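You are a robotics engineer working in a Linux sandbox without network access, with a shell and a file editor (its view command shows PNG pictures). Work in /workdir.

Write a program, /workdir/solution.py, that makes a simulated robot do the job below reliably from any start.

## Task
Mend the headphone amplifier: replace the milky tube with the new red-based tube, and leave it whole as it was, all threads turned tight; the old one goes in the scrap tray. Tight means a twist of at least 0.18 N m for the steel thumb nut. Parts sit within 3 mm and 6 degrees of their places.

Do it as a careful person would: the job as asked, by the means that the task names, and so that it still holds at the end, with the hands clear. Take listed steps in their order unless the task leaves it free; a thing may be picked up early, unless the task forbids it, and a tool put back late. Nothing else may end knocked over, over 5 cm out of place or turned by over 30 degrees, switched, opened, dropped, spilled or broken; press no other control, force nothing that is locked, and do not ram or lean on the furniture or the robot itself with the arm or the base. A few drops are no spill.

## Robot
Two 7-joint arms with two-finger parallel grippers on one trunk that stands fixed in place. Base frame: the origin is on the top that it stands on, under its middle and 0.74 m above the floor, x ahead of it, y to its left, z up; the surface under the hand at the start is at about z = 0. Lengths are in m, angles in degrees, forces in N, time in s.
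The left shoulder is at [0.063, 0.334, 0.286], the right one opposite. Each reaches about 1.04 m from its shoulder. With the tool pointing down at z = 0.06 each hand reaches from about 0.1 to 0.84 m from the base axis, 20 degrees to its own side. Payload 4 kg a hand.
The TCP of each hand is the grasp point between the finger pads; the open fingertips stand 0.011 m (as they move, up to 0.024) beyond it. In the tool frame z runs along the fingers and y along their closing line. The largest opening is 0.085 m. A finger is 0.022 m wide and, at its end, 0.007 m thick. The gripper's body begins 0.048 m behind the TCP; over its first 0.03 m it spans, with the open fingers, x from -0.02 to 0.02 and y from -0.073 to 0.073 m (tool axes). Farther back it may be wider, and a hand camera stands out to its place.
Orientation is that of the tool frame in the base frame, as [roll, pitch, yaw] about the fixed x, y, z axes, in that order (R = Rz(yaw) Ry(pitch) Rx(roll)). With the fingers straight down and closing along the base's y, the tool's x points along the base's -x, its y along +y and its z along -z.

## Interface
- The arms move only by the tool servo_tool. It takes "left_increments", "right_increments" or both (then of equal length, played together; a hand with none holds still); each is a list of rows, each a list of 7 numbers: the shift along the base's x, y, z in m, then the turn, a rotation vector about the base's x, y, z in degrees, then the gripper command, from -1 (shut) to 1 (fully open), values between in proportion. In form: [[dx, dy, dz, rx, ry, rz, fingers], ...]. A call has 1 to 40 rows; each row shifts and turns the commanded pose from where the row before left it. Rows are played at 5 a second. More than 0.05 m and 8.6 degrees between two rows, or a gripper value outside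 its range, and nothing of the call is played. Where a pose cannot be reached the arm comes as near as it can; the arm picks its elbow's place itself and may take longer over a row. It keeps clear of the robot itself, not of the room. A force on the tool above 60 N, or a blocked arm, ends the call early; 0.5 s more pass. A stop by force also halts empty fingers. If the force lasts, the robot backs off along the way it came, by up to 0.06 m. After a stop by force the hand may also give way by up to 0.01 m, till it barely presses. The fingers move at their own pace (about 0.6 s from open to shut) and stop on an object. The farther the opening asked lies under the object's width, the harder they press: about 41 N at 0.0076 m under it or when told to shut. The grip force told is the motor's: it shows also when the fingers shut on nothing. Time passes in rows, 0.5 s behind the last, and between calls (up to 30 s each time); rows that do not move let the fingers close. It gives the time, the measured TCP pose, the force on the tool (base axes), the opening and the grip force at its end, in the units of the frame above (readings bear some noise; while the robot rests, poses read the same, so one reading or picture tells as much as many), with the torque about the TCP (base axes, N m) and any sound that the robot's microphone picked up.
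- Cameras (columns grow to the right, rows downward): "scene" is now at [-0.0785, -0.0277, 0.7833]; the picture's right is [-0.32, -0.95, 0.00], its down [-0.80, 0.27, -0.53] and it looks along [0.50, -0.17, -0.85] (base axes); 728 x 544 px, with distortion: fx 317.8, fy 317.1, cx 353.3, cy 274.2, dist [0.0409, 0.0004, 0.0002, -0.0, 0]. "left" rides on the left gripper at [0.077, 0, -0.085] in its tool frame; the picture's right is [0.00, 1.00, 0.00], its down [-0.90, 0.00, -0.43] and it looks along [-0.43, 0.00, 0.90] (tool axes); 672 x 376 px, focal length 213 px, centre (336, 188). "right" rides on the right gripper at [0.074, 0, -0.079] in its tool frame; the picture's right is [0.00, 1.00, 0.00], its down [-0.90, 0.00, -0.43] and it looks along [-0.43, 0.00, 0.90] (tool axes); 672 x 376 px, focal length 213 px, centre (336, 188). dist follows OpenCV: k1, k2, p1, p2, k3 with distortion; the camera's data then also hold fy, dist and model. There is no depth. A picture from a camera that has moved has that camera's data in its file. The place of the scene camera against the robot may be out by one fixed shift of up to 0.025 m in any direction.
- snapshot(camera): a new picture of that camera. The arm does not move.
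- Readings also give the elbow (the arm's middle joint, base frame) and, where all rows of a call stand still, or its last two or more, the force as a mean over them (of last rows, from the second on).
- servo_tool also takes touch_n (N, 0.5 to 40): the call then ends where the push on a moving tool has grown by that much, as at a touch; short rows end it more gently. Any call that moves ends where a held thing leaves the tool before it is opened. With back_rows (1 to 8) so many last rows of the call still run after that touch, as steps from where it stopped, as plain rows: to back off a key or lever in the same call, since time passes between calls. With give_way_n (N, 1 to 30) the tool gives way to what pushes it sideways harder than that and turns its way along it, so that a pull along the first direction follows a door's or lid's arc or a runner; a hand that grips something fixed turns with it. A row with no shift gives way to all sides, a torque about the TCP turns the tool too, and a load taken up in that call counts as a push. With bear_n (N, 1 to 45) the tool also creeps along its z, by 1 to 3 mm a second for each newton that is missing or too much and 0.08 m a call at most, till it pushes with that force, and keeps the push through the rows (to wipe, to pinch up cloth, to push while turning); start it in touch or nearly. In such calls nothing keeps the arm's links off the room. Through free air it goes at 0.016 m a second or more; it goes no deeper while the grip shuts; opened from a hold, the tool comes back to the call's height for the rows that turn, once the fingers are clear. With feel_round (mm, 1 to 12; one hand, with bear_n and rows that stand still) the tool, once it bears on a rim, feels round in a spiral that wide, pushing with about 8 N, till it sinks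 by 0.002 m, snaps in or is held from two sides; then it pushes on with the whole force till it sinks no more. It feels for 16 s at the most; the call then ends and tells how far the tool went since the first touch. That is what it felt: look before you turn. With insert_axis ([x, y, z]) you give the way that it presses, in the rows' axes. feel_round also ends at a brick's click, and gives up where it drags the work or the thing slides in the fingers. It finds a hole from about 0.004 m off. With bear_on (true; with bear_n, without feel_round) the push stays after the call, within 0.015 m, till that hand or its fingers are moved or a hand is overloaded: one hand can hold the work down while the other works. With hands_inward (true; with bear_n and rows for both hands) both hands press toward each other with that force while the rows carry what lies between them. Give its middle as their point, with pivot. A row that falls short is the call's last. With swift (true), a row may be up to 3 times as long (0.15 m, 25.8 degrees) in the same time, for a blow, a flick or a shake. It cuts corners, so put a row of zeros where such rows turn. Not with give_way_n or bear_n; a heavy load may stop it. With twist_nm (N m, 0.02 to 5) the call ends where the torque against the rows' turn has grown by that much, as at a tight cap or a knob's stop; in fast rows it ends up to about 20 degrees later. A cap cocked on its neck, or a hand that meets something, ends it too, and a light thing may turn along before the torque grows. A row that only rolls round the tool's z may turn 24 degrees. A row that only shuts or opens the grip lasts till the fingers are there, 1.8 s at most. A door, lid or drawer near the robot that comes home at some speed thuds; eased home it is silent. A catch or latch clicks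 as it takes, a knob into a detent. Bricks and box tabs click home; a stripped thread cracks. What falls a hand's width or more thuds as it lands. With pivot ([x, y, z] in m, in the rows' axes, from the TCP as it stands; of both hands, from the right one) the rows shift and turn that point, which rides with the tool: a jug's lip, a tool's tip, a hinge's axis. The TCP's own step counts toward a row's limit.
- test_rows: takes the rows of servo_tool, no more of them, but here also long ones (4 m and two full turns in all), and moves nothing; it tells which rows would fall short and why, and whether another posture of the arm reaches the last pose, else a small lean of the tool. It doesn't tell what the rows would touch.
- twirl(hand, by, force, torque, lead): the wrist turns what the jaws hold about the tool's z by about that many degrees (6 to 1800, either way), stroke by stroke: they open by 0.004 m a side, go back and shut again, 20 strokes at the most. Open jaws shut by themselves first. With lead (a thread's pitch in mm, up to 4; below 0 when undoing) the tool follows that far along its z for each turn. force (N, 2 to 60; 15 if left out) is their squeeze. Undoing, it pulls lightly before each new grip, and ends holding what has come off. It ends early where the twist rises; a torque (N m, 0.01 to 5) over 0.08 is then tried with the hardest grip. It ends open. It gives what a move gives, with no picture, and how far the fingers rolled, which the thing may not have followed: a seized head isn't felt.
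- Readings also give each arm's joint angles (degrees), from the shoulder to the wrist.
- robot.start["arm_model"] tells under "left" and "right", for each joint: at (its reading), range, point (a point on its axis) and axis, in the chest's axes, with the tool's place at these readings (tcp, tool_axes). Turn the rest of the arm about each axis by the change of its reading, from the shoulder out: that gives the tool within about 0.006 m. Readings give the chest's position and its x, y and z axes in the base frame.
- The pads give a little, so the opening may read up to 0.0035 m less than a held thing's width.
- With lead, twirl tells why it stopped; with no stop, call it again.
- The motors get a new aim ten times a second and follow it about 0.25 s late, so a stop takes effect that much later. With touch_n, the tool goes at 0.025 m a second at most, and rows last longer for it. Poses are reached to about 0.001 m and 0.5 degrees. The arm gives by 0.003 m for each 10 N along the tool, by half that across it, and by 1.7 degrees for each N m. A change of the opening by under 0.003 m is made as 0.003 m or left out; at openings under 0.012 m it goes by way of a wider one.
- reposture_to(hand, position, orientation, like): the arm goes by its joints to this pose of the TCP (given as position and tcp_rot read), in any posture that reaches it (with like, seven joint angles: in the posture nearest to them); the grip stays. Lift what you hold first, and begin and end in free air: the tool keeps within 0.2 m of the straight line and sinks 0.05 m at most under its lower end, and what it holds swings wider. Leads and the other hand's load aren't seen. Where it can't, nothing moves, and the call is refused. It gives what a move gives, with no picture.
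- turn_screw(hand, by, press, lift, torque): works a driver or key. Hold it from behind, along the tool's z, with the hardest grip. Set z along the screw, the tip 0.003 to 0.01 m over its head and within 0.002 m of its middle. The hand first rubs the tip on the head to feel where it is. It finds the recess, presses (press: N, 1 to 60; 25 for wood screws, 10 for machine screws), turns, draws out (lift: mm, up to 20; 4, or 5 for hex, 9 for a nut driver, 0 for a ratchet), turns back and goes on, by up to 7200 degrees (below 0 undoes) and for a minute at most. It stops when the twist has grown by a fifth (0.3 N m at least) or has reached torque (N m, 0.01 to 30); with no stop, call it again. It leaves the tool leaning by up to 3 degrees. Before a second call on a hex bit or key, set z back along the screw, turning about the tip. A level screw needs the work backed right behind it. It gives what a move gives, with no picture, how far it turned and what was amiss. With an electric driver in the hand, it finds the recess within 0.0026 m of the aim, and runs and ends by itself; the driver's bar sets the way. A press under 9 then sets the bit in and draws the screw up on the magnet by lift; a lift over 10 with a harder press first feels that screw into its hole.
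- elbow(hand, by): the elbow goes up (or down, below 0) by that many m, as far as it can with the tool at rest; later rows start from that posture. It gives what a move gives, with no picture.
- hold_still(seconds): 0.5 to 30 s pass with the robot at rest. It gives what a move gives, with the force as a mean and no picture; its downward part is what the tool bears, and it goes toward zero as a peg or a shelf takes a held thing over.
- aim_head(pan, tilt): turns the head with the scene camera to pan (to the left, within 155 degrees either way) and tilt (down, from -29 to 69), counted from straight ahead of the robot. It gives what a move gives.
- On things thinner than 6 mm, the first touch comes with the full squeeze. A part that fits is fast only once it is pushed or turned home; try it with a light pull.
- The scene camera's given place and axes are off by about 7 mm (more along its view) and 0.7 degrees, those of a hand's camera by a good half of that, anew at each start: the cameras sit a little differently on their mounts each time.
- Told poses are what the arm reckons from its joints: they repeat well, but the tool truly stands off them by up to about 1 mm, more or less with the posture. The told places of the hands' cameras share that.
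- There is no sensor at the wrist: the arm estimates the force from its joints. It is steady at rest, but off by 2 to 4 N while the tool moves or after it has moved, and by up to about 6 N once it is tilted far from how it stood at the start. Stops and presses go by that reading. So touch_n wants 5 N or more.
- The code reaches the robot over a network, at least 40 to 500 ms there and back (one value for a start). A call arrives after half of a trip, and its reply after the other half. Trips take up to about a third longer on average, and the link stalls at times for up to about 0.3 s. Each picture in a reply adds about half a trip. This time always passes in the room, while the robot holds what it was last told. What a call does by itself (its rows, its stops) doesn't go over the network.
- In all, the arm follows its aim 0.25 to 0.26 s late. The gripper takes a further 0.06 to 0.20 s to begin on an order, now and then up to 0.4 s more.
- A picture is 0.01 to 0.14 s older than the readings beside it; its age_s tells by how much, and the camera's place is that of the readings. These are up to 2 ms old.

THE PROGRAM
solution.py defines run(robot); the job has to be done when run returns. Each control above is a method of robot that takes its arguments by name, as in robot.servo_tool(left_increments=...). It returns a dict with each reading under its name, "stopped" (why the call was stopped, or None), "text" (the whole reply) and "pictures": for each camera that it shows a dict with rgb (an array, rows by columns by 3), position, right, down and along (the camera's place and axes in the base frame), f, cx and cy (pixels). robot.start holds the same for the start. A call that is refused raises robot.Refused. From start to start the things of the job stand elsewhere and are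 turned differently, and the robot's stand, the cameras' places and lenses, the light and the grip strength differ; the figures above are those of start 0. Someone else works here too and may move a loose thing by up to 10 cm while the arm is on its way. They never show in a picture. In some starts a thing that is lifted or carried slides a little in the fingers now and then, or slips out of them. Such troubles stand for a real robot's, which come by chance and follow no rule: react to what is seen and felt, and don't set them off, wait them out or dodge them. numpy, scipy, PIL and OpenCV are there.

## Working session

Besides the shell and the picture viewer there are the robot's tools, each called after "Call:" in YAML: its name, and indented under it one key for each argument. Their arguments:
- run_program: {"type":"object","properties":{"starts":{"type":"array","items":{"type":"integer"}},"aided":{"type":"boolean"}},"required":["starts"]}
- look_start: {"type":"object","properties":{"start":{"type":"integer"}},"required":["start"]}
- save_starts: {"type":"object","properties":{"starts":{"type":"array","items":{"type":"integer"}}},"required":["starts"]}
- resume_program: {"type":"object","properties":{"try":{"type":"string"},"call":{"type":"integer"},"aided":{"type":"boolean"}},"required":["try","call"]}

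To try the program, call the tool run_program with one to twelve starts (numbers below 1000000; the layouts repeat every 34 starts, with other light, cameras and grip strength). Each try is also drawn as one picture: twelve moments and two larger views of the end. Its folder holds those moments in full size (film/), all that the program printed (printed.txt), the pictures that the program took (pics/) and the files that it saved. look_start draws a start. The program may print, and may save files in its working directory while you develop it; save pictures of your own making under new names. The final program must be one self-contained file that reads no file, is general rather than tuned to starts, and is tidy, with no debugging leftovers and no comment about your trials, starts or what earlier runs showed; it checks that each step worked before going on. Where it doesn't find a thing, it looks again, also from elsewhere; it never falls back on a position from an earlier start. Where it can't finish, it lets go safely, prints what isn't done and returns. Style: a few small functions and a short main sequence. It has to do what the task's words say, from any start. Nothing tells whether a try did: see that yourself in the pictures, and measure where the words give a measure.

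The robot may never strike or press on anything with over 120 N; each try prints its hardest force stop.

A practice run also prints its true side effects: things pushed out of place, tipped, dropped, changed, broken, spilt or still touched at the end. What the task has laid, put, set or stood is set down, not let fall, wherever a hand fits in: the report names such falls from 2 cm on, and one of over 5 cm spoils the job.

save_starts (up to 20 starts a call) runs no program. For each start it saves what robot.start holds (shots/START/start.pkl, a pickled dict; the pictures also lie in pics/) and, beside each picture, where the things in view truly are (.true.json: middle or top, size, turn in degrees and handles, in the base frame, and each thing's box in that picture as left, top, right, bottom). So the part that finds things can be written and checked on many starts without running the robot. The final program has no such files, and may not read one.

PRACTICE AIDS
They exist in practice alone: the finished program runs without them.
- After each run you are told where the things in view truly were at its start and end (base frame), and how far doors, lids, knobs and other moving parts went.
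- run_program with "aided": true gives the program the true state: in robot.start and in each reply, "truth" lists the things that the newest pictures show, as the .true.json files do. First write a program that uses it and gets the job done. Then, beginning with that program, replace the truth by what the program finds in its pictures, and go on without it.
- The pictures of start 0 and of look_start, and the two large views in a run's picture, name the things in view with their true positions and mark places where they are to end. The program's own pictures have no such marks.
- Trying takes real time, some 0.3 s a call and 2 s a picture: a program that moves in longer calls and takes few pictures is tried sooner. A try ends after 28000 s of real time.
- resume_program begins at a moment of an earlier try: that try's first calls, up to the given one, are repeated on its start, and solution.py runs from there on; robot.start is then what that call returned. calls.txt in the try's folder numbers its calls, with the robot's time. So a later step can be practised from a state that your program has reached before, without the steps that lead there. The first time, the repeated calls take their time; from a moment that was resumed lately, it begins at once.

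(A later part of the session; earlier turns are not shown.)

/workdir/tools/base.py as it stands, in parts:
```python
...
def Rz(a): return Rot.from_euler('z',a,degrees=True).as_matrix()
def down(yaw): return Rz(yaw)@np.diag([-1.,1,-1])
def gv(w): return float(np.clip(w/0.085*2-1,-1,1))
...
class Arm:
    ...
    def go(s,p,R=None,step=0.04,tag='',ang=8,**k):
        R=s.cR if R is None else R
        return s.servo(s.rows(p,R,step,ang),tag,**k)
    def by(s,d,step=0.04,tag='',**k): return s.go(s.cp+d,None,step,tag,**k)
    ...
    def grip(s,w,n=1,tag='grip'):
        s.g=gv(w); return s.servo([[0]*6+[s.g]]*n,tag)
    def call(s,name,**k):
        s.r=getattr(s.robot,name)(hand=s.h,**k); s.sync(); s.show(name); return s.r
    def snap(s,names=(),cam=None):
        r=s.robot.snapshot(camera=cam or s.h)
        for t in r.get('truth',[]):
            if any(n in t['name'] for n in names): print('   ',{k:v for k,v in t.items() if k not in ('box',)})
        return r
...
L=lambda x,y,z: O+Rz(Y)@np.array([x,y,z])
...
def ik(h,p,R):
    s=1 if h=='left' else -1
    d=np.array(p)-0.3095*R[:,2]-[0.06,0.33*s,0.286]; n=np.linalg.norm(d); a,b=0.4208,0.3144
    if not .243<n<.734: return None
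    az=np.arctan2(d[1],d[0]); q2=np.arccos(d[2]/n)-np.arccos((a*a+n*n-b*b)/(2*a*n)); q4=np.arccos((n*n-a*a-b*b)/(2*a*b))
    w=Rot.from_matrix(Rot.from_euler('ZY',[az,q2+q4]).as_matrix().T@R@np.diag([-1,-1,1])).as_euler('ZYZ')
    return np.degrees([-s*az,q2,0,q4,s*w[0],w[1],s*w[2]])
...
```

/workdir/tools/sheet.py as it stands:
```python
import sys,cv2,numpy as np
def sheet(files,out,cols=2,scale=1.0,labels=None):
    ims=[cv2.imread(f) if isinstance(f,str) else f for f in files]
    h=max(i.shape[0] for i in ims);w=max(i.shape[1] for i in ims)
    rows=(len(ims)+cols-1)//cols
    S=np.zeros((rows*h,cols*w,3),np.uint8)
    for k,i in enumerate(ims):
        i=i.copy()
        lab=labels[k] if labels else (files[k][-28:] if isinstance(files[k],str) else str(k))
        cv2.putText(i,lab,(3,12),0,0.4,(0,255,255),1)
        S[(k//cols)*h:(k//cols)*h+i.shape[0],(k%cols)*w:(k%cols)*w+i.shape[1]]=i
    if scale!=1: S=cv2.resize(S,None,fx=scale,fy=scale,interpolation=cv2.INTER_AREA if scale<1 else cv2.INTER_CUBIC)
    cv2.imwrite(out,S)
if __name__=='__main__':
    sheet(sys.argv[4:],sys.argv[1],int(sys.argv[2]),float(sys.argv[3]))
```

Call:
resume_program:
  try: "runs/009_start0"
  call: 236
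  aided: true

```text
start 0: the program ran to its end; ended at 474 s after 61 calls; force stops 0; side effects: ta tube is still touched; ta worn was dropped, not set down; picture: runs/013_start0/film.png
truly, at the start (base frame, m): tube shield middle [0.366, -0.129, 0.097], turned 135.0 degrees; tube cage middle [0.366, -0.129, 0.105], turned 135.0 degrees; output tube middle [0.395, -0.159, 0.096], turned 135.0 degrees; output tube middle [0.336, -0.1, 0.096], turned 135.0 degrees; red-based tube middle [0.315, 0.068, 0.014], turned -23.0 degrees; steel thumb nut middle [0.416, -0.18, 0.158], turned 135.0 degrees; steel thumb nut middle [0.315, -0.078, 0.158], turned 135.0 degrees; scrap top [0.525, -0.278, 0.014], turned 135.0 degrees; headphone amplifier middle [0.343, -0.152, 0.085], turned 135.0 degrees; blue tape carton middle [0.279, -0.583, 0.009], turned 132.0 degrees; scrap tray middle [0.525, -0.278, 0.023], turned 135.0 degrees; red tape carton middle [0.389, -0.7, 0.009], turned 139.0 degrees; black project board middle [0.311, -0.184, 0.011], turned 135.0 degrees
truly, at the end (base frame, m): tube shield middle [0.501, -0.065, 0.038], turned 135.0 degrees; retainer bar middle [0.5, -0.065, 0.08], turned 135.0 degrees; tube cage middle [0.305, -0.4, 0.036], turned -170.0 degrees; output tube middle [0.395, -0.159, 0.096], turned 135.0 degrees; output tube middle [0.336, -0.1, 0.096], turned 135.0 degrees; red-based tube middle [0.366, -0.129, 0.096], turned 61.0 degrees; steel thumb nut middle [0.281, -0.27, 0.018], turned -135.0 degrees; steel thumb nut middle [0.238, -0.229, 0.018], turned 45.0 degrees; milky tube middle [0.499, -0.285, 0.028], turned -113.0 degrees; scrap top [0.525, -0.278, 0.014], turned 135.0 degrees; headphone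 amplifier middle [0.343, -0.152, 0.085], turned 135.0 degrees; black project board middle [0.311, -0.184, 0.011], turned 135.0 degrees; scrap tray middle [0.525, -0.278, 0.023], turned 135.0 degrees; blue tape carton middle [0.279, -0.583, 0.009], turned 132.0 degrees; red tape carton middle [0.389, -0.7, 0.009], turned 139.0 degrees
3, -1.1] T [-0.19, -0.17, -0.08] w 0.026 32.5 q7 -10.5 
 t 460.8 p [0.3648, -0.1295, 0.1412] [-179.9, -0.3, -45.1] e [-0.7 -0.5  1.2] F [-0.8, 0.9, -0.1] T [-0.19, -0.14, 0.0] w 0.026 31.3 q7 -10.7 
    {'name': 'red-based tube', 'centre': [0.365, -0.129, 0.114], 'size': [0.029, 0.029, 0.071], 'yaw': 61.0, 'tilt': 1, 'foot_top_z': [0.078, 0.15]}
 t 462.0 p [0.3649, -0.1293, 0.1386] [-179.9, -0.2, -45.1] e [-0.6 -0.3  0.6] F [-0.4, 1.3, 0.2] T [-0.26, -0.12, 0.06] w 0.026 32.1 q7 -10.7 
 t 462.9 p [0.365, -0.1295, 0.1363] [-179.9, -0.3, -45.1] e [-0.5 -0.5  0.3] F [1.0, 0.8, -0.4] T [-0.23, 0.06, 0.06] w 0.026 32.3 q7 -10.7 
 t 463.8 p [0.3649, -0.1295, 0.1339] [-179.9, -0.3, -45.1] e [-0.6 -0.5 -0.1] F [-0.4, 1.1, -0.1] T [-0.24, -0.04, 0.11] w 0.026 32.0 q7 -10.7 
 t 464.6 p [0.365, -0.1294, 0.133] [-179.9, -0.3, -45.1] e [-0.5 -0.4  1. ] F [-0.5, 1.1, -0.3] T [-0.27, -0.02, 0.09] w 0.026 32.8 q7 -10.7 
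 t 465.6 p [0.3657, -0.1294, 0.1315] [-179.8, -0.4, -45.1] e [ 0.2 -0.4  1.5] F [1.4, 1.7, 0.4] T [-0.33, 0.02, 0.09] w 0.026 31.9 q7 -10.8 
 t 466.4 p [0.3655, -0.1292, 0.1307] [-179.8, -0.5, -45.1] e [-0.  -0.2  2.7] F [1.6, 0.9, 2.8] T [-0.25, -0.14, 0.09] w 0.026 32.1 q7 -10.8 
 t 467.3 p [0.3653, -0.1293, 0.1294] [-179.8, -0.5, -45.1] e [-0.2 -0.3  3.4] F [1.2, 1.1, 3.9] T [-0.17, -0.1, 0.04] w 0.026 32.1 q7 -10.8 
 t 468.2 p [0.3653, -0.1293, 0.129] [-179.8, -0.5, -45.1] e [-0.2 -0.3  5. ] F [0.6, 1.8, 6.5] T [-0.18, -0.11, 0.05] w 0.026 31.8 q7 -10.8 
 t 469.1 p [0.3655, -0.1296, 0.1289] [-179.8, -0.5, -45.1] e [-0.  -0.6  6.9] F [0.3, 2.4, 8.4] T [-0.14, -0.08, 0.05] w 0.026 31.9 q7 -10.8 
 t 470.0 p [0.3655, -0.1294, 0.1277] [-179.8, -0.5, -45.1] e [-0.  -0.4  7.7] F [0.6, 3.8, 11.5] T [-0.24, 0.06, 0.02] w 0.026 32.1 q7 -10.9 
 t 470.9 p [0.3656, -0.1295, 0.1272] [-179.8, -0.5, -45.1] e [ 0.1 -0.5  9.2] F [0.1, 4.6, 13.9] T [-0.2, 0.08, 0.02] w 0.026 32.2 q7 -10.9 
 t 471.8 p [0.3656, -0.1297, 0.1269] [-179.8, -0.5, -45.1] e [ 0.1 -0.7 10.9] F [-0.2, 5.1, 15.7] T [-0.18, 0.1, 0.01] w 0.026 31.4 q7 -10.9 
 t 472.7 p [0.3656, -0.1299, 0.1224] [-179.8, -0.5, -45.1] e [ 0.1 -0.9  8.4] F [-0.1, 4.3, 12.4] T [-0.13, 0.06, 0.12] w 0.026 32.4 q7 -10.9 ['heard: snap']
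 t 473.6 p [0.3656, -0.1299, 0.1224] [-179.8, -0.5, -45.1] e [ 0.1 -0.9 10.4] F [-0.6, 5.6, 16.3] T [-0.08, 0.15, 0.12] w 0.026 32.1 q7 -10.9 
    {'name': 'red-based tube', 'centre': [0.366, -0.129, 0.096], 'size': [0.029, 0.029, 0.071], 'yaw': 61.0, 'tilt': 0, 'foot_top_z': [0.06, 0.131]}
```

```bash
cd /workdir && cut -c1-190 runs/013_start0/printed.txt | tail -62; ls runs/013_start0/pics/*.png
```

```text
 t 401.3 p [0.3144, 0.0684, 0.2492] [179.9, 0.3, 82.1] e [-0.6  0.4 -0.8] F [-0.3, 0.8, -0.3] T [-0.13, -0.26, -0.02] w 0.0452 0.0 q7 -98.8 
 t 403.0 p [0.3139, 0.0649, 0.08] [180.0, 0.0, 82.0] e [-0.5  0.9 -0. ] F [-0.5, 1.2, 0.3] T [-0.32, -0.15, -0.04] w 0.0452 0.0 q7 -80.4 
 t 405.7 p [0.3142, 0.0643, 0.0273] [179.9, 0.1, 82.1] e [-0.2  0.3 -0.7] F [0.2, 0.2, -0.1] T [-0.04, 0.02, -0.08] w 0.0452 0.0 q7 -72.2 
grip t 407.4 p [0.3142, 0.0643, 0.0275] [179.9, 0.1, 82.1] e [-0.2  0.3 -0.5] F [0.3, 0.3, 0.0] T [-0.04, 0.03, -0.08] w 0.0256 31.9 q7 -72.2 
 t 408.5 p [0.3136, 0.0646, 0.1082] [179.8, 0.1, 82.0] e [-0.8  0.6  0.2] F [-0.4, 0.6, -0.6] T [-0.08, -0.1, -0.22] w 0.0256 31.9 q7 -84.1 
 t 413.2 p [0.3591, 0.1189, 0.1099] [179.8, -0.1, -139.7] e [-10.9 -11.1  -0.1] F [-0.9, 1.7, 0.6] T [-0.37, -0.18, 0.03] w 0.0256 32.3 q7 -175.3 ['left hand out of reach, approached as far 
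 t 414.3 p [0.3701, 0.1296, 0.0345] [179.8, -0.2, -139.8] e [ 0.1 -0.4 -0.5] F [-1.1, 1.6, -1.2] T [-0.28, -0.1, 0.08] w 0.0256 32.0 q7 -175.4 
 t 415.4 p [0.3683, 0.1289, 0.0321] [179.8, -0.1, -139.8] e [-1.7 -1.1 12.1] F [-0.4, 1.3, -0.2] T [-0.21, -0.01, -0.04] w 0.0256 32.2 q7 -175.7 ['left hand out of reach, approached as far a
grip t 416.7 p [0.3683, 0.1289, 0.032] [179.8, -0.1, -139.8] e [ 0.   0.  -0.1] F [-0.5, 1.3, 0.1] T [-0.23, -0.01, -0.03] w 0.0452 0.0 q7 -175.7 
 t 418.0 p [0.368, 0.1292, 0.1129] [179.9, -0.1, -139.8] e [-0.3  0.3  0.8] F [-0.4, 0.4, 0.0] T [-0.21, -0.07, -0.18] w 0.0452 0.0 q7 -175.6 
    {'name': 'red-based tube', 'centre': [0.365, 0.126, 0.014], 'size': [0.029, 0.029, 0.071], 'yaw': 117.0, 'tilt': 92, 'foot_top_z': [-0.004, 0.032]}
[ -3.0809  50.9272   0.     117.9407 -57.8714  50.1872 166.6305]
 t 420.4 p [0.3868, 0.1851, 0.0669] [-179.9, -45.2, -110.0] e [0.3 0.1 0.6] F [-1.0, 3.3, 0.7] T [-0.21, -0.23, 0.25] w 0.0452 0.1 q7 -175.1 
    {'name': 'red-based tube', 'centre': [0.365, 0.126, 0.014], 'size': [0.029, 0.029, 0.071], 'yaw': 117.0, 'tilt': 92, 'foot_top_z': [-0.004, 0.032]}
[31.8, 66.0, 66.0, 116.3, -72.5, 104.2, -175.1]
 t 423.8 p [0.3722, 0.1453, 0.0237] [-180.0, -45.0, -110.1] e [ 0.2  0.1 -0.2] F [-1.0, 1.8, 1.4] T [-0.07, -0.11, 0.17] w 0.0452 0.0 q7 -174.7 
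grip t 425.4 p [0.3725, 0.1454, 0.0248] [-179.9, -45.0, -110.1] e [0.5 0.2 0.9] F [-1.0, 2.0, 1.6] T [-0.14, -0.12, 0.21] w 0.0256 32.1 q7 -174.7 
    {'name': 'red-based tube', 'centre': [0.364, 0.121, 0.014], 'size': [0.029, 0.029, 0.071], 'yaw': 147.0, 'tilt': 92, 'foot_top_z': [-0.004, 0.032]}
 t 426.8 p [0.3711, 0.1462, 0.0956] [-179.8, -45.0, -110.2] e [-0.9  1.  -8.3] F [-1.6, 2.7, -0.3] T [-0.15, -0.27, 0.21] w 0.0256 32.3 q7 -175.7 ['left hand out of reach, approached as far 
    {'name': 'red-based tube', 'centre': [0.362, 0.121, 0.085], 'size': [0.029, 0.029, 0.071], 'yaw': 147.0, 'tilt': 92, 'foot_top_z': [0.067, 0.102]}
roll t 430.4 p [0.3719, 0.1464, 0.095] [179.8, 44.9, 69.7] e [ 0.8  0.2 -0.6] F [-1.0, 2.1, 0.3] T [-0.07, -0.31, 0.14] w 0.0256 32.3 q7 -50.2 
    {'name': 'red-based tube', 'centre': [0.368, 0.136, 0.069], 'size': [0.029, 0.029, 0.071], 'yaw': 61.0, 'tilt': 2, 'foot_top_z': [0.032, 0.105]}
[-28.8, 47.5, -37.2, 117.3, -24.8, 40.2, -50.2]
 t 432.8 p [0.1735, -0.0087, 0.1201] [179.7, 44.8, 69.5] e [-1.1  0.1  0.1] F [-2.2, 2.7, -0.4] T [-0.16, -0.19, 0.05] w 0.0256 32.0 q7 -57.3 
    {'name': 'red-based tube', 'centre': [0.17, -0.019, 0.094], 'size': [0.029, 0.029, 0.071], 'yaw': 61.0, 'tilt': 2, 'foot_top_z': [0.057, 0.13]}
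 t 434.7 p [0.176, -0.009, 0.0801] [179.9, 44.7, 69.5] e [ 1.4 -0.2  0.1] F [-1.8, 2.6, 1.4] T [-0.1, -0.33, 0.27] w 0.0256 32.0 q7 -35.7 
 t 436.3 p [0.1763, -0.0097, 0.0726] [180.0, 44.7, 69.5] e [ 1.7 -0.9 22.6] F [-1.5, 2.8, 0.6] T [-0.29, -0.2, 0.13] w 0.0256 32.1 q7 -33.8 ["stopped in row 4 (left hand): the force on the t
    {'name': 'red-based tube', 'centre': [0.172, -0.02, 0.046], 'size': [0.029, 0.029, 0.071], 'yaw': 61.0, 'tilt': 3, 'foot_top_z': [0.01, 0.082]}
grip t 437.7 p [0.1763, -0.0097, 0.0725] [180.0, 44.7, 69.6] e [ 0.   0.  -0.1] F [-1.4, 2.8, 0.2] T [-0.27, -0.21, 0.14] w 0.0456 0.3 q7 -33.8 
    {'name': 'red-based tube', 'centre': [0.173, -0.018, 0.046], 'size': [0.029, 0.029, 0.071], 'yaw': 61.0, 'tilt': 0, 'foot_top_z': [0.01, 0.081]}
 t 439.2 p [0.1918, 0.0294, 0.1154] [179.9, 44.6, 69.5] e [ 0.7 -0.4  0.2] F [-2.7, 3.2, 0.8] T [-0.19, -0.43, 0.27] w 0.0456 0.0 q7 -21.0 
    {'name': 'red-based tube', 'centre': [0.173, -0.018, 0.046], 'size': [0.029, 0.029, 0.071], 'yaw': 61.0, 'tilt': 0, 'foot_top_z': [0.01, 0.081]}
 t 440.9 p [0.1913, 0.0303, 0.2152] [179.8, 44.5, 69.5] e [ 0.2  0.5 -0. ] F [-1.2, 2.5, 0.4] T [-0.22, -0.16, 0.03] w 0.0456 0.0 q7 -5.2 
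    {'name': 'red-based tube', 'centre': [0.173, -0.018, 0.046], 'size': [0.029, 0.029, 0.071], 'yaw': 61.0, 'tilt': 0, 'foot_top_z': [0.01, 0.081]}
[ 72.0107  11.4893   0.     104.7225  -0.      63.7881 -27.0107]
reposture_to t 447.9 p [0.1731, -0.0177, 0.2498] [179.9, 0.2, -44.8] e [0. 0. 0.] F [-0.6, 0.2, 0.1] T [-0.22, -0.19, -0.03] w 0.0456 0.1 q7 -27.6 
    {'name': 'red-based tube', 'centre': [0.173, -0.018, 0.046], 'size': [0.029, 0.029, 0.071], 'yaw': 61.0, 'tilt': 0, 'foot_top_z': [0.01, 0.081]}
 t 449.5 p [0.1728, -0.0184, 0.1299] [-179.8, -0.2, -45.1] e [-0.2 -0.4 -0.1] F [0.0, 0.8, 0.0] T [-0.16, -0.04, 0.08] w 0.0456 0.1 q7 -28.2 
    {'name': 'red-based tube', 'centre': [0.173, -0.018, 0.046], 'size': [0.029, 0.029, 0.071], 'yaw': 61.0, 'tilt': 0, 'foot_top_z': [0.01, 0.081]}
 t 452.8 p [0.1731, -0.0178, 0.0725] [-179.9, -0.3, -45.1] e [0.1 0.2 0.5] F [-0.5, 1.8, 1.3] T [-0.3, -0.21, 0.08] w 0.0456 0.1 q7 -28.8 
grip t 454.4 p [0.173, -0.0181, 0.0727] [-179.9, -0.3, -45.1] e [-0.  -0.1  0.7] F [-0.5, 2.0, 1.0] T [-0.36, -0.18, 0.07] w 0.026 32.2 q7 -28.8 
    {'name': 'red-based tube', 'centre': [0.173, -0.018, 0.046], 'size': [0.029, 0.029, 0.071], 'yaw': 61.0, 'tilt': 1, 'foot_top_z': [0.01, 0.081]}
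 t 456.6 p [0.1732, -0.0176, 0.2506] [-179.9, -0.3, -45.1] e [0.2 0.4 0.6] F [-0.5, 2.4, -1.1] T [-0.53, -0.11, -0.1] w 0.026 32.0 q7 -27.8 
    {'name': 'red-based tube', 'centre': [0.173, -0.018, 0.223], 'size': [0.029, 0.029, 0.071], 'yaw': 61.0, 'tilt': 1, 'foot_top_z': [0.188, 0.259]}
 t 459.5 p [0.3656, -0.1299, 0.2515] [-179.9, -0.3, -45.1] e [ 0.1 -0.9  1.5] F [-0.9, 0.3, -1.1] T [-0.19, -0.17, -0.08] w 0.026 32.5 q7 -10.5 
 t 460.8 p [0.3648, -0.1295, 0.1412] [-179.9, -0.3, -45.1] e [-0.7 -0.5  1.2] F [-0.8, 0.9, -0.1] T [-0.19, -0.14, 0.0] w 0.026 31.3 q7 -10.7 
    {'name': 'red-based tube', 'centre': [0.365, -0.129, 0.114], 'size': [0.029, 0.029, 0.071], 'yaw': 61.0, 'tilt': 1, 'foot_top_z': [0.078, 0.15]}
 t 462.0 p [0.3649, -0.1293, 0.1386] [-179.9, -0.2, -45.1] e [-0.6 -0.3  0.6] F [-0.4, 1.3, 0.2] T [-0.26, -0.12, 0.06] w 0.026 32.1 q7 -10.7 
 t 462.9 p [0.365, -0.1295, 0.1363] [-179.9, -0.3, -45.1] e [-0.5 -0.5  0.3] F [1.0, 0.8, -0.4] T [-0.23, 0.06, 0.06] w 0.026 32.3 q7 -10.7 
 t 463.8 p [0.3649, -0.1295, 0.1339] [-179.9, -0.3, -45.1] e [-0.6 -0.5 -0.1] F [-0.4, 1.1, -0.1] T [-0.24, -0.04, 0.11] w 0.026 32.0 q7 -10.7 
 t 464.6 p [0.365, -0.1294, 0.133] [-179.9, -0.3, -45.1] e [-0.5 -0.4  1. ] F [-0.5, 1.1, -0.3] T [-0.27, -0.02, 0.09] w 0.026 32.8 q7 -10.7 
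 t 465.6 p [0.3657, -0.1294, 0.1315] [-179.8, -0.4, -45.1] e [ 0.2 -0.4  1.5] F [1.4, 1.7, 0.4] T [-0.33, 0.02, 0.09] w 0.026 31.9 q7 -10.8 
 t 466.4 p [0.3655, -0.1292, 0.1307] [-179.8, -0.5, -45.1] e [-0.  -0.2  2.7] F [1.6, 0.9, 2.8] T [-0.25, -0.14, 0.09] w 0.026 32.1 q7 -10.8 
 t 467.3 p [0.3653, -0.1293, 0.1294] [-179.8, -0.5, -45.1] e [-0.2 -0.3  3.4] F [1.2, 1.1, 3.9] T [-0.17, -0.1, 0.04] w 0.026 32.1 q7 -10.8 
 t 468.2 p [0.3653, -0.1293, 0.129] [-179.8, -0.5, -45.1] e [-0.2 -0.3  5. ] F [0.6, 1.8, 6.5] T [-0.18, -0.11, 0.05] w 0.026 31.8 q7 -10.8 
 t 469.1 p [0.3655, -0.1296, 0.1289] [-179.8, -0.5, -45.1] e [-0.  -0.6  6.9] F [0.3, 2.4, 8.4] T [-0.14, -0.08, 0.05] w 0.026 31.9 q7 -10.8 
 t 470.0 p [0.3655, -0.1294, 0.1277] [-179.8, -0.5, -45.1] e [-0.  -0.4  7.7] F [0.6, 3.8, 11.5] T [-0.24, 0.06, 0.02] w 0.026 32.1 q7 -10.9 
 t 470.9 p [0.3656, -0.1295, 0.1272] [-179.8, -0.5, -45.1] e [ 0.1 -0.5  9.2] F [0.1, 4.6, 13.9] T [-0.2, 0.08, 0.02] w 0.026 32.2 q7 -10.9 
 t 471.8 p [0.3656, -0.1297, 0.1269] [-179.8, -0.5, -45.1] e [ 0.1 -0.7 10.9] F [-0.2, 5.1, 15.7] T [-0.18, 0.1, 0.01] w 0.026 31.4 q7 -10.9 
 t 472.7 p [0.3656, -0.1299, 0.1224] [-179.8, -0.5, -45.1] e [ 0.1 -0.9  8.4] F [-0.1, 4.3, 12.4] T [-0.13, 0.06, 0.12] w 0.026 32.4 q7 -10.9 ['heard: snap']
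 t 473.6 p [0.3656, -0.1299, 0.1224] [-179.8, -0.5, -45.1] e [ 0.1 -0.9 10.4] F [-0.6, 5.6, 16.3] T [-0.08, 0.15, 0.12] w 0.026 32.1 q7 -10.9 
    {'name': 'red-based tube', 'centre': [0.366, -0.129, 0.096], 'size': [0.029, 0.029, 0.071], 'yaw': 61.0, 'tilt': 0, 'foot_top_z': [0.06, 0.131]}
runs/013_start0/pics/293_left.png
runs/013_start0/pics/295_left.png
runs/013_start0/pics/297_left.png
runs/013_start0/pics/299_left.png
runs/013_start0/pics/301_left.png
runs/013_start0/pics/303_left.png
runs/013_start0/pics/305_left.png
runs/013_start0/pics/308_left.png
runs/013_start0/pics/310_left.png
runs/013_start0/pics/312_left.png
runs/013_start0/pics/315_left.png
runs/013_start0/pics/317_left.png
runs/013_start0/pics/319_left.png
runs/013_start0/pics/321_left.png
runs/013_start0/pics/323_left.png
runs/013_start0/pics/325_left.png
runs/013_start0/pics/328_left.png
runs/013_start0/pics/344_left.png
```

```bash
cd /workdir && P=runs/013_start0/pics; python3 tools/sheet.py view/a.png 2 1 $P/295_left.png $P/299_left.png $P/303_left.png $P/312_left.png $P/317_left.png $P/319_left.png $P/323_left.png $P/328_left.png
```

```text
(no output)
```

View /workdir/view/a.png

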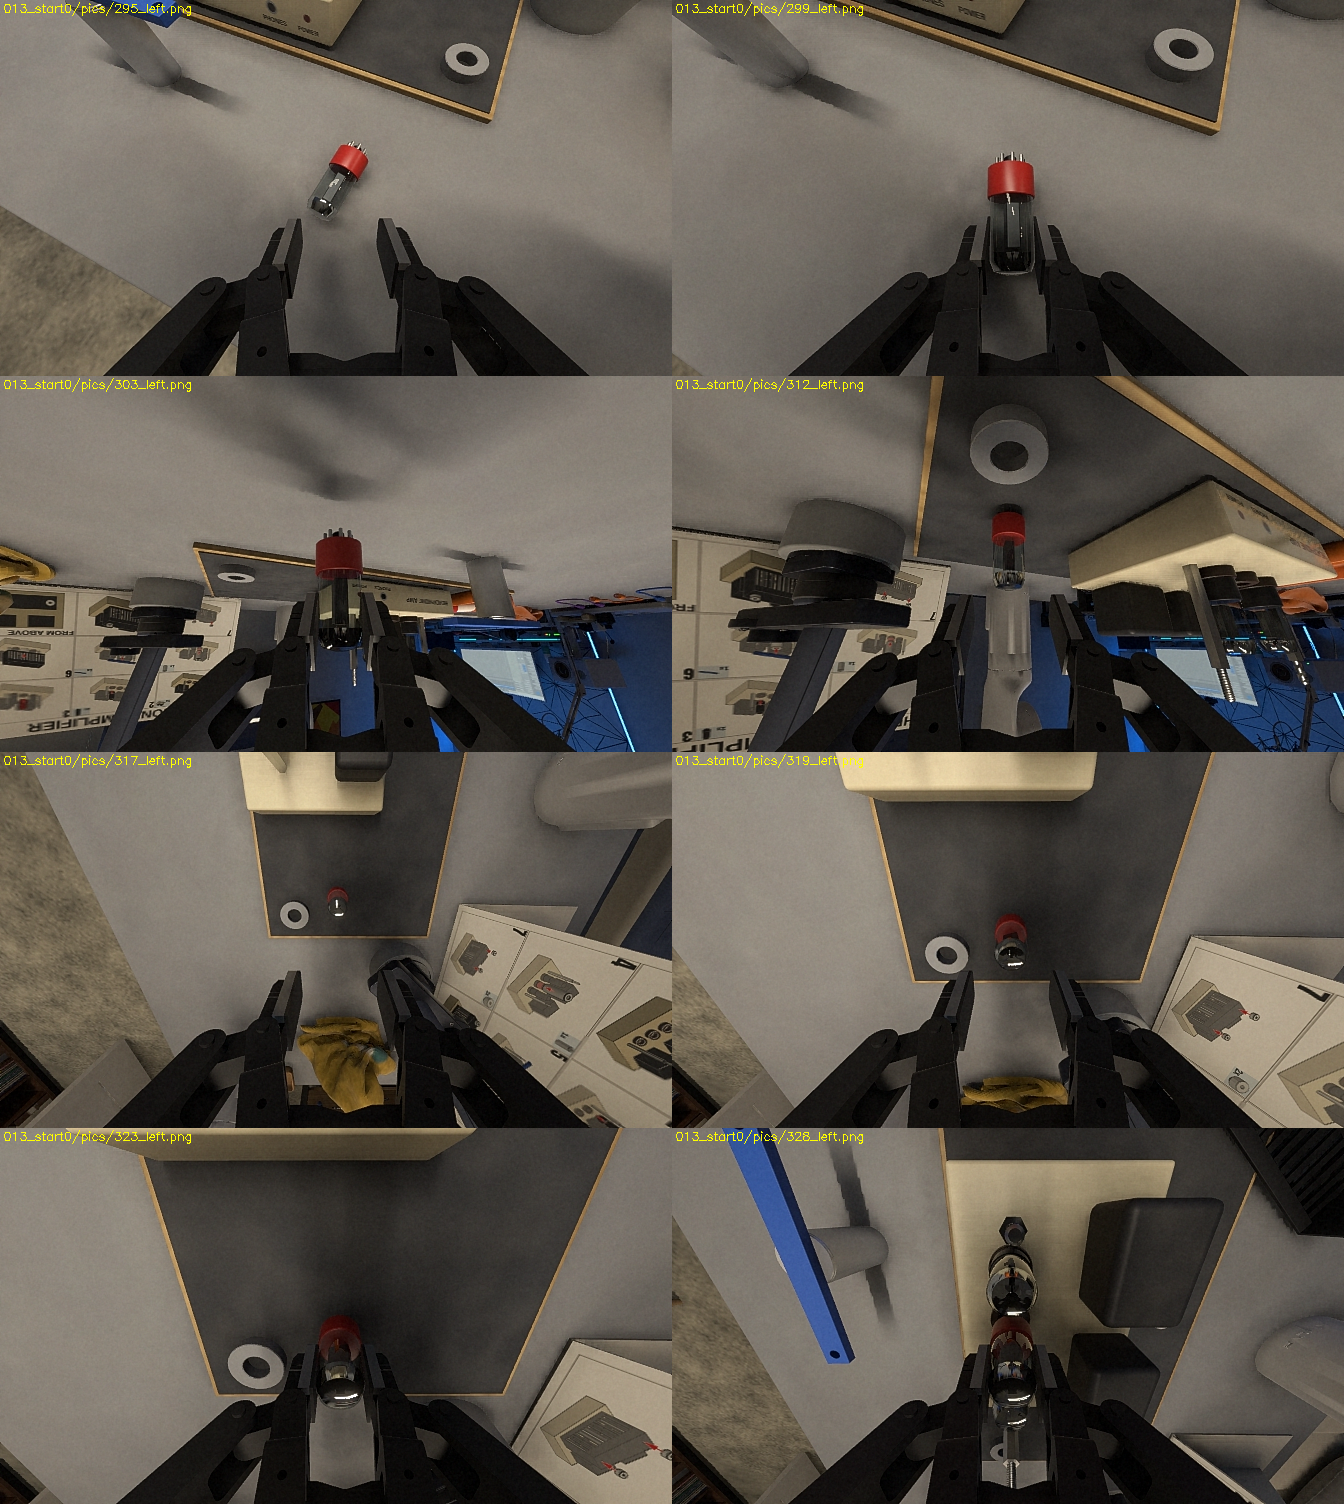

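```bash
cd /workdir && tail -22 runs/013_start0/calls.txt | head -8; tail -12 runs/007_start0/calls.txt; tail -12 runs/007_start0/printed.txt | cut -c1-200; head -8 runs/008_start0/printed.txt | cut -c1-200; cat tools/base.py > solution.py && cat >> solution.py <<'E'
def run(robot):
    a=Arm(robot,'left',gv(0.018))
    sh=a.show; a.show=lambda t='':None
    for d in [(0,0),(0.001,0),(0.002,0),(0.003,0),(0.004,0),(-0.002,0),(0,0.001),(0,0.002),(0,0.003),(0,-0.002),(0,-0.003)]:
        a.go(a.cp*[1,1,0]+[0,0,0.142]); a.go(L(*d,0.142),down(135)); a.go(L(*d,0.136)); sh(str(d))
        a.by([0,0,-0.04],step=0.004,touch_n=24); sh('  pushed'); a.snap(['red-based','headphone'])
E
```

```text
276 454.4 s servo_tool
277 454.6 s snapshot
278 456.6 s servo_tool
279 456.7 s snapshot
280 459.5 s servo_tool
281 460.8 s servo_tool
282 461.0 s snapshot
283 462.0 s servo_tool
130 261.7 s servo_tool
131 263.4 s servo_tool
132 264.8 s servo_tool
133 266.1 s servo_tool
134 266.2 s snapshot
135 267.4 s servo_tool
136 267.6 s snapshot
137 269.4 s servo_tool
138 271.3 s servo_tool
139 271.5 s snapshot
140 272.7 s servo_tool
141 272.9 s snapshot
 t 263.4 p [0.2808, -0.2706, 0.0494] [179.9, -0.1, -90.2] e [ 0.2 -0.2  4.4] F [0.9, 1.1, -0.9] T [-0.14, 0.07, 0.1] w 0.0252 19.5 q7 44.7 
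 t 264.8 p [0.2806, -0.2706, 0.0424] [179.9, 0.0, -90.2] e [-0.  -0.2 17.4] F [-0.4, 0.8, -0.7] T [-0.1, -0.03, 0.14] w 0.0252 19.8 q7 44.7 ["stopped in row 1 (left hand): the force on the tool change
grip t 266.1 p [0.2807, -0.2706, 0.0424] [179.9, 0.0, -90.2] e [0.1 0.  0. ] F [-0.3, 0.5, -0.8] T [-0.1, -0.02, 0.14] w 0.0456 0.1 q7 44.7 
    {'name': 'steel thumb nut', 'centre': [0.281, -0.27, 0.018], 'size': [0.026, 0.026, 0.015], 'yaw': -135.0, 'tilt': 0, 'foot_top_z': [0.01, 0.025]}
    {'name': 'steel thumb nut', 'centre': [0.237, -0.229, 0.018], 'size': [0.026, 0.026, 0.015], 'yaw': 45.0, 'tilt': 0, 'foot_top_z': [0.01, 0.025]}
 t 267.4 p [0.2808, -0.2701, 0.0921] [179.9, 0.0, -90.2] e [ 0.2  0.5 -0.3] F [-0.5, 1.5, -0.5] T [-0.25, -0.35, 0.01] w 0.0456 0.0 q7 43.0 
 t 269.4 p [0.2805, -0.2696, 0.2308] [180.0, 0.0, -90.2] e [-0.1  0.8  0.8] F [0.5, 1.0, 0.2] T [-0.22, 0.08, 0.05] w 0.0456 0.0 q7 37.6 
 t 271.3 p [0.3653, -0.1282, 0.2196] [-179.8, -0.3, -135.4] e [-0.2  0.8 -0.4] F [-0.2, 0.8, 0.2] T [-0.06, -0.19, -0.04] w 0.0456 0.1 q7 98.2 
    {'name': 'tube cage', 'centre': [0.365, -0.129, 0.105], 'size': [0.178, 0.056, 0.092], 'yaw': 135.0, 'tilt': 0, 'foot_top_z': [0.059, 0.151]}
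    {'name': 'steel thumb nut', 'centre': [0.281, -0.27, 0.018], 'size': [0.026, 0.026, 0.015], 'yaw': -135.0, 'tilt': 0, 'foot_top_z': [0.01, 0.025]}
    {'name': 'steel thumb nut', 'centre': [0.237, -0.229, 0.018], 'size': [0.026, 0.026, 0.015], 'yaw': 45.0, 'tilt': 0, 'foot_top_z': [0.01, 0.025]}
 t 272.7 p [0.3135, -0.0772, 0.1895] [-179.6, -0.2, -135.1] e [-1.1  0.9 -0.5] F [-0.4, 1.9, -1.8] T [-0.23, -0.19, 0.01] w 0.0456 0.0 q7 99.1 
 t 276.1 p [0.366, -0.1292, 0.2102] [-179.9, 0.1, 135.1] e [ 0.5 -0.2  0.2] F [-0.7, 0.6, -0.1] T [-0.22, -0.05, 0.08] w 0.0756 0.1 q7 175.5 
 t 277.5 p [0.3657, -0.1296, 0.1457] [-179.9, 0.1, 135.3] e [ 0.2 -0.6  0.7] F [0.1, 0.1, 0.0] T [-0.25, -0.22, -0.1] w 0.0756 0.1 q7 169.9 
grip t 279.5 p [0.3656, -0.1293, 0.1457] [-180.0, 0.2, 135.3] e [ 0.1 -0.3  0.7] F [-0.3, 0.8, -0.1] T [-0.47, -0.4, -0.14] w 0.056 40.5 q7 169.8 
 t 281.3 p [0.3664, -0.1292, 0.1655] [-179.9, 0.2, 135.3] e [ 0.9 -0.2  0.5] F [0.3, 0.2, -2.1] T [-0.17, -0.01, -0.07] w 0.056 40.4 q7 167.7 
 t 283.0 p [0.3655, -0.1286, 0.2657] [-179.9, 0.1, 135.3] e [-0.   0.4  0.7] F [0.4, 1.6, -1.9] T [-0.46, 0.05, -0.06] w 0.056 40.4 q7 167.2 
    {'name': 'tube cage', 'centre': [0.365, -0.128, 0.225], 'size': [0.178, 0.056, 0.092], 'yaw': 135.0, 'tilt': 0, 'foot_top_z': [0.179, 0.271]}
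 t 285.3 p [0.3892, -0.2627, 0.2645] [-179.9, 0.3, 135.3] e [-18.7 106.7  -0.5] F [0.5, 0.4, -1.2] T [-0.14, 0.06, 0.11] w 0.056 40.5 q7 163.8 ['left hand out of reach, approached as far as the arm ca
 t 286.8 p [0.3899, -0.269, 0.2551] [-179.9, 0.6, 135.3] e [-18.  100.4 145.1] F [-1.5, 1.9, -1.9] T [-0.37, -0.18, -0.07] w 0.056 39.8 q7 163.7 ['left hand out of reach, approached as far as the arm 
```

Call:
resume_program:
  try: "runs/013_start0"
  call: 281
  aided: true

```text
start 0: the program ran to its end; ended at 524 s after 55 calls; force stops 0; side effects: ta tube is still touched; ta worn was dropped, not set down; picture: runs/014_start0/film.png
truly, at the start (base frame, m): tube shield middle [0.366, -0.129, 0.097], turned 135.0 degrees; tube cage middle [0.366, -0.129, 0.105], turned 135.0 degrees; output tube middle [0.395, -0.159, 0.096], turned 135.0 degrees; output tube middle [0.336, -0.1, 0.096], turned 135.0 degrees; red-based tube middle [0.315, 0.068, 0.014], turned -23.0 degrees; steel thumb nut middle [0.416, -0.18, 0.158], turned 135.0 degrees; steel thumb nut middle [0.315, -0.078, 0.158], turned 135.0 degrees; scrap top [0.525, -0.278, 0.014], turned 135.0 degrees; headphone amplifier middle [0.343, -0.152, 0.085], turned 135.0 degrees; blue tape carton middle [0.279, -0.583, 0.009], turned 132.0 degrees; scrap tray middle [0.525, -0.278, 0.023], turned 135.0 degrees; red tape carton middle [0.389, -0.7, 0.009], turned 139.0 degrees; black project board middle [0.311, -0.184, 0.011], turned 135.0 degrees
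truly, at the end (base frame, m): tube shield middle [0.501, -0.065, 0.038], turned 135.0 degrees; retainer bar middle [0.5, -0.065, 0.08], turned 135.0 degrees; tube cage middle [0.304, -0.4, 0.036], turned -170.0 degrees; output tube middle [0.398, -0.161, 0.097], turned 135.0 degrees; output tube middle [0.334, -0.098, 0.097], turned 135.0 degrees; red-based tube middle [0.371, -0.128, 0.097], turned 52.0 degrees; steel thumb nut middle [0.281, -0.27, 0.018], turned -135.0 degrees; steel thumb nut middle [0.237, -0.229, 0.018], turned 45.0 degrees; milky tube middle [0.499, -0.285, 0.028], turned -113.0 degrees; scrap top [0.525, -0.278, 0.014], turned 135.0 degrees; headphone amplifier middle [0.343, -0.152, 0.085], turned 135.0 degrees; black project board middle [0.311, -0.184, 0.011], turned 135.0 degrees; scrap tray middle [0.525, -0.278, 0.023], turned 135.0 degrees; blue tape carton middle [0.279, -0.583, 0.009], turned 132.0 degrees; red tape carton middle [0.389, -0.7, 0.009], turned 139.0 degrees
3.0, 'tilt': 42, 'foot_top_z': [0.063, 0.139]}
    {'name': 'headphone amplifier', 'centre': [0.343, -0.152, 0.085], 'size': [0.22, 0.15, 0.149], 'yaw': 135.0, 'tilt': 0, 'foot_top_z': [0.01, 0.159]}
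(0, 0.003) t 508.3 p [0.3645, -0.1334, 0.1382] [180.0, -0.7, -45.1] e [ 1.1 -2.3  2.2] F [1.1, -2.4, 0.8] T [-0.4, -0.34, 0.01] w 0.0256 32.2 q7 -12.1 
  pushed t 511.2 p [0.367, -0.136, 0.1193] [-180.0, -1.1, -45.2] e [0. 0. 0.] F [-1.1, 0.9, 0.2] T [-0.3, -0.18, 0.03] w 0.0256 32.4 q7 -12.1 ["stopped in row 11 (left hand): the force on the tool changed by as much as was asked; the commanded pose now lies on the row's line, as far along as the tool got"]
    {'name': 'red-based tube', 'centre': [0.365, -0.134, 0.099], 'size': [0.029, 0.029, 0.071], 'yaw': 52.0, 'tilt': 47, 'foot_top_z': [0.063, 0.136]}
    {'name': 'headphone amplifier', 'centre': [0.343, -0.152, 0.085], 'size': [0.22, 0.15, 0.149], 'yaw': 135.0, 'tilt': 0, 'foot_top_z': [0.01, 0.159]}
(0, -0.002) t 514.4 p [0.3689, -0.1286, 0.1382] [180.0, -0.5, -45.1] e [ 2.  -1.   2.2] F [2.6, -0.6, 1.4] T [-0.57, -0.28, -0.05] w 0.0256 32.4 q7 -11.5 
  pushed t 517.3 p [0.3729, -0.1304, 0.119] [-180.0, -0.8, -45.0] e [0. 0. 0.] F [0.3, 1.0, -0.3] T [-0.28, -0.32, -0.06] w 0.0256 31.9 q7 -11.6 ["stopped in row 11 (left hand): the force on the tool changed by as much as was asked; the commanded pose now lies on the row's line, as far along as the tool got"]
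    {'name': 'red-based tube', 'centre': [0.371, -0.128, 0.099], 'size': [0.029, 0.029, 0.071], 'yaw': 52.0, 'tilt': 48, 'foot_top_z': [0.062, 0.135]}
    {'name': 'headphone amplifier', 'centre': [0.343, -0.152, 0.085], 'size': [0.22, 0.15, 0.149], 'yaw': 135.0, 'tilt': 0, 'foot_top_z': [0.01, 0.159]}
(0, -0.003) t 520.5 p [0.3693, -0.1282, 0.1379] [-179.9, -0.6, -45.0] e [ 1.7 -1.3  1.9] F [4.4, -1.7, 0.8] T [-0.31, -0.14, 0.0] w 0.0256 32.0 q7 -11.8 
  pushed t 523.5 p [0.3723, -0.13, 0.1177] [-179.8, -0.8, -45.1] e [0. 0. 0.] F [-0.6, 2.7, 0.2] T [-0.49, -0.3, 0.12] w 0.0256 32.5 q7 -11.9 ["stopped in row 11 (left hand): the force on the tool changed by as much as was asked; the commanded pose now lies on the row's line, as far along as the tool got"]
    {'name': 'red-based tube', 'centre': [0.371, -0.128, 0.097], 'size': [0.029, 0.029, 0.071], 'yaw': 52.0, 'tilt': 49, 'foot_top_z': [0.061, 0.133]}
    {'name': 'headphone amplifier', 'centre': [0.343, -0.152, 0.085], 'size': [0.22, 0.15, 0.149], 'yaw': 135.0, 'tilt': 0, 'foot_top_z': [0.01, 0.159]}
```

```bash
cd /workdir && cut -c1-150 runs/014_start0/printed.txt | grep -v headph; grep headph runs/014_start0/printed.txt | cut -c1-150| uniq -c
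cat tools/base.py > solution.py && cat >> solution.py <<'E'
def run(robot):
    a=Arm(robot,'left',gv(0.075))
    sh=a.show; a.show=lambda t='':None
    def repo(p,yaw):
        q=ik('left',p,down(yaw)); a.call('reposture_to',position=list(p),orientation=[180,0,(yaw)%360-180],like=list(q))
    a.by([0,0,0.05]); repo(L(0,0,0.26),135)
    def trial(name,z,lift,offs,yaws,fast):
        for d,yw in [(d,0) for d in offs]+[((0,0),y) for y in yaws]:
            a.go(a.cp*[1,1,0]+[0,0,z+lift]); a.go(L(*d,z+lift),down(135+yw)); a.go(L(*d,z+fast))
            e=Rz(-135)@(a.p-O)*1000
            a.by([0,0,-fast-0.008],step=0.005,touch_n=7)
            print(name,d,yw,'at',e[:2].round(1),'->',(Rz(-135)@(a.p-O)*1000-[0,0,z*1000]).round(1),a.F); a.snap([name])
        a.go(a.cp*[1,1,0]+[0,0,z+lift])
    offs=[(0,0),(0.001,0),(0.002,0),(0.003,0),(-0.002,0),(0,0.001),(0,0.002),(0,0.003),(0,-0.002)]
    a.go(L(0,0,0.145),down(135)); a.grip(0.048); a.snap()
    trial('cage',0.145,0.02,offs,(1,2),0.014)
    a.go(L(0,0,0.27),down(135)); a.snap()
    for d in [(0.002,0),(0.004,0),(0,0.003),(0,0.005)]:
        a.go(L(*d,0.27)); a.go(L(*d,0.16),step=0.005,touch_n=7); print('cage high',d,a.p,a.F); a.go(L(*d,0.27))
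    a.go(L(0,-0.13,0.27)); a.go(L(0,-0.13,0.1)); a.by([0,0,-0.03],step=0.005,touch_n=7); a.grip(0.075); a.by([0,0,0.06]); a.snap(['cage']); a.by([0,0,0.1]); a.snap(['cage'])
    a.g=gv(0.035)
    a.go(L(0,0,0.24));a.snap(); a.go(L(0,0,0.1615)); a.grip(0.012); a.snap()
    trial('bar',0.1615,0.03,offs,(1,2),0.026)
    a.go(L(0,0,0.21),down(135)); a.go(L(0.19,0.05,0.21)); a.go(L(0.19,0.05,0.05),down(45)); a.by([0,0,-0.03],step=0.005,touch_n=7); a.grip(0.035); a.by([0,0,0.06]); a.snap(['bar']); a.by([0,0,0.13]); a.snap(['bar'])
    a.g=gv(0.055)
    a.go(L(0,0,0.23),down(135));a.snap(); a.go(L(0,0,0.135)); a.grip(0.032); a.snap()
    trial('shield',0.135,0.085,offs+[(0.004,0),(0,0.004)],(),0.08)
E
```

```text
(0, 0) t 463.6 p [0.366, -0.1289, 0.1353] [179.9, 0.2, -45.1] e [ 0.5  0.1 -0.7] F [-0.4, 1.4, 0.5] T [-0.34, -0.09, -0.02] w 0.026 32.3 q7 -10.3 
  pushed t 466.2 p [0.366, -0.13, 0.1225] [179.9, -0.2, -45.1] e [0. 0. 0.] F [-0.4, 1.3, 0.1] T [-0.26, 0.0, 0.05] w 0.026 31.8 q7 -10.5 ['heard: sna
    {'name': 'red-based tube', 'centre': [0.366, -0.13, 0.096], 'size': [0.029, 0.029, 0.071], 'yaw': 61.0, 'tilt': 1, 'foot_top_z': [0.06, 0.131]}
(0.001, 0) t 469.3 p [0.3645, -0.1268, 0.1362] [-180.0, 0.2, -45.1] e [-0.3  1.5  0.2] F [-1.0, -0.6, -1.2] T [0.06, -0.27, -0.11] w 0.026 31.8 q7 -10
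  pushed t 471.5 p [0.3679, -0.1312, 0.1298] [179.9, -0.6, -45.1] e [0. 0. 0.] F [0.0, 1.1, -0.3] T [-0.3, -0.01, 0.04] w 0.026 31.9 q7 -10.8 ["stoppe
    {'name': 'red-based tube', 'centre': [0.368, -0.13, 0.104], 'size': [0.029, 0.029, 0.071], 'yaw': 60.0, 'tilt': 7, 'foot_top_z': [0.067, 0.142]}
(0.002, 0) t 475.2 p [0.3643, -0.1271, 0.1357] [-179.8, 0.3, -45.1] e [ 0.2  0.5 -0.3] F [0.0, 1.1, -0.2] T [-0.17, 0.07, 0.03] w 0.026 31.8 q7 -11.0 
  pushed t 477.6 p [0.3679, -0.1323, 0.128] [179.9, -1.1, -45.0] e [0. 0. 0.] F [-0.4, 0.4, -1.0] T [-0.15, -0.11, -0.04] w 0.026 32.1 q7 -11.1 ["stop
    {'name': 'red-based tube', 'centre': [0.368, -0.131, 0.103], 'size': [0.029, 0.029, 0.071], 'yaw': 59.0, 'tilt': 14, 'foot_top_z': [0.065, 0.142]}
(0.003, 0) t 480.6 p [0.3637, -0.1266, 0.1358] [180.0, 0.2, -44.9] e [ 0.3  0.3 -0.2] F [1.1, 1.6, -1.1] T [-0.33, 0.19, 0.01] w 0.026 31.6 q7 -11.1 
  pushed t 483.0 p [0.3668, -0.1309, 0.128] [179.8, -0.6, -44.9] e [0. 0. 0.] F [-0.1, 1.2, 0.3] T [-0.32, -0.06, -0.06] w 0.026 32.4 q7 -11.2 ["stopp
    {'name': 'red-based tube', 'centre': [0.366, -0.129, 0.104], 'size': [0.029, 0.029, 0.071], 'yaw': 58.0, 'tilt': 19, 'foot_top_z': [0.065, 0.143]}
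(0.004, 0) t 486.0 p [0.3621, -0.1265, 0.1363] [-179.9, 0.0, -44.9] e [-0.6 -0.3  0.3] F [-0.1, 0.7, -0.3] T [-0.2, -0.07, 0.05] w 0.026 32.4 q7 -11.4
  pushed t 488.4 p [0.3652, -0.1292, 0.1279] [180.0, -0.6, -44.8] e [0. 0. 0.] F [1.2, 0.6, 0.8] T [-0.11, 0.07, -0.11] w 0.026 31.8 q7 -11.5 ["stoppe
    {'name': 'red-based tube', 'centre': [0.364, -0.128, 0.104], 'size': [0.029, 0.029, 0.071], 'yaw': 57.0, 'tilt': 23, 'foot_top_z': [0.065, 0.144]}
(-0.002, 0) t 491.3 p [0.3665, -0.1303, 0.1357] [179.8, -0.1, -44.8] e [-0.4  0.1 -0.3] F [0.0, 2.7, -1.2] T [-0.5, -0.04, -0.01] w 0.026 32.3 q7 -11.
  pushed t 493.9 p [0.3704, -0.1345, 0.1252] [179.7, -0.9, -44.8] e [0. 0. 0.] F [0.1, 2.2, 2.3] T [-0.39, -0.09, -0.04] w 0.0256 31.6 q7 -11.4 ["stop
    {'name': 'red-based tube', 'centre': [0.369, -0.133, 0.102], 'size': [0.029, 0.029, 0.071], 'yaw': 56.0, 'tilt': 27, 'foot_top_z': [0.063, 0.142]}
(0, 0.001) t 496.9 p [0.3652, -0.1298, 0.1357] [-179.9, 0.2, -44.8] e [ 0.4 -0.1 -0.3] F [-0.7, 1.0, -0.5] T [-0.25, -0.11, 0.13] w 0.0256 32.1 q7 -11
  pushed t 499.5 p [0.369, -0.1333, 0.1241] [-180.0, -0.5, -44.6] e [0. 0. 0.] F [-0.1, 2.1, 1.2] T [-0.4, 0.09, 0.07] w 0.0256 32.3 q7 -11.9 ["stoppe
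    {'name': 'red-based tube', 'centre': [0.367, -0.131, 0.102], 'size': [0.029, 0.029, 0.071], 'yaw': 55.0, 'tilt': 36, 'foot_top_z': [0.064, 0.141]}
(0, 0.002) t 502.5 p [0.3648, -0.1312, 0.1371] [179.7, -0.5, -45.1] e [ 0.7 -0.8  1.1] F [0.5, -1.7, 1.3] T [-0.44, -0.32, 0.12] w 0.0256 31.6 q7 -11.
  pushed t 505.3 p [0.3674, -0.1343, 0.1217] [179.8, -0.8, -45.1] e [0. 0. 0.] F [0.7, 1.2, 0.7] T [-0.16, 0.08, -0.04] w 0.0256 31.9 q7 -11.7 ["stopp
    {'name': 'red-based tube', 'centre': [0.366, -0.132, 0.101], 'size': [0.029, 0.029, 0.071], 'yaw': 53.0, 'tilt': 42, 'foot_top_z': [0.063, 0.139]}
(0, 0.003) t 508.3 p [0.3645, -0.1334, 0.1382] [180.0, -0.7, -45.1] e [ 1.1 -2.3  2.2] F [1.1, -2.4, 0.8] T [-0.4, -0.34, 0.01] w 0.0256 32.2 q7 -12.1
  pushed t 511.2 p [0.367, -0.136, 0.1193] [-180.0, -1.1, -45.2] e [0. 0. 0.] F [-1.1, 0.9, 0.2] T [-0.3, -0.18, 0.03] w 0.0256 32.4 q7 -12.1 ["stoppe
    {'name': 'red-based tube', 'centre': [0.365, -0.134, 0.099], 'size': [0.029, 0.029, 0.071], 'yaw': 52.0, 'tilt': 47, 'foot_top_z': [0.063, 0.136]}
(0, -0.002) t 514.4 p [0.3689, -0.1286, 0.1382] [180.0, -0.5, -45.1] e [ 2.  -1.   2.2] F [2.6, -0.6, 1.4] T [-0.57, -0.28, -0.05] w 0.0256 32.4 q7 -1
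  pushed t 517.3 p [0.3729, -0.1304, 0.119] [-180.0, -0.8, -45.0] e [0. 0. 0.] F [0.3, 1.0, -0.3] T [-0.28, -0.32, -0.06] w 0.0256 31.9 q7 -11.6 ["sto
    {'name': 'red-based tube', 'centre': [0.371, -0.128, 0.099], 'size': [0.029, 0.029, 0.071], 'yaw': 52.0, 'tilt': 48, 'foot_top_z': [0.062, 0.135]}
(0, -0.003) t 520.5 p [0.3693, -0.1282, 0.1379] [-179.9, -0.6, -45.0] e [ 1.7 -1.3  1.9] F [4.4, -1.7, 0.8] T [-0.31, -0.14, 0.0] w 0.0256 32.0 q7 -11
  pushed t 523.5 p [0.3723, -0.13, 0.1177] [-179.8, -0.8, -45.1] e [0. 0. 0.] F [-0.6, 2.7, 0.2] T [-0.49, -0.3, 0.12] w 0.0256 32.5 q7 -11.9 ["stoppe
    {'name': 'red-based tube', 'centre': [0.371, -0.128, 0.097], 'size': [0.029, 0.029, 0.071], 'yaw': 52.0, 'tilt': 49, 'foot_top_z': [0.061, 0.133]}
     11     {'name': 'headphone amplifier', 'centre': [0.343, -0.152, 0.085], 'size': [0.22, 0.15, 0.149], 'yaw': 135.0, 'tilt': 0, 'foot_top_z': [0.01, 0.159
```

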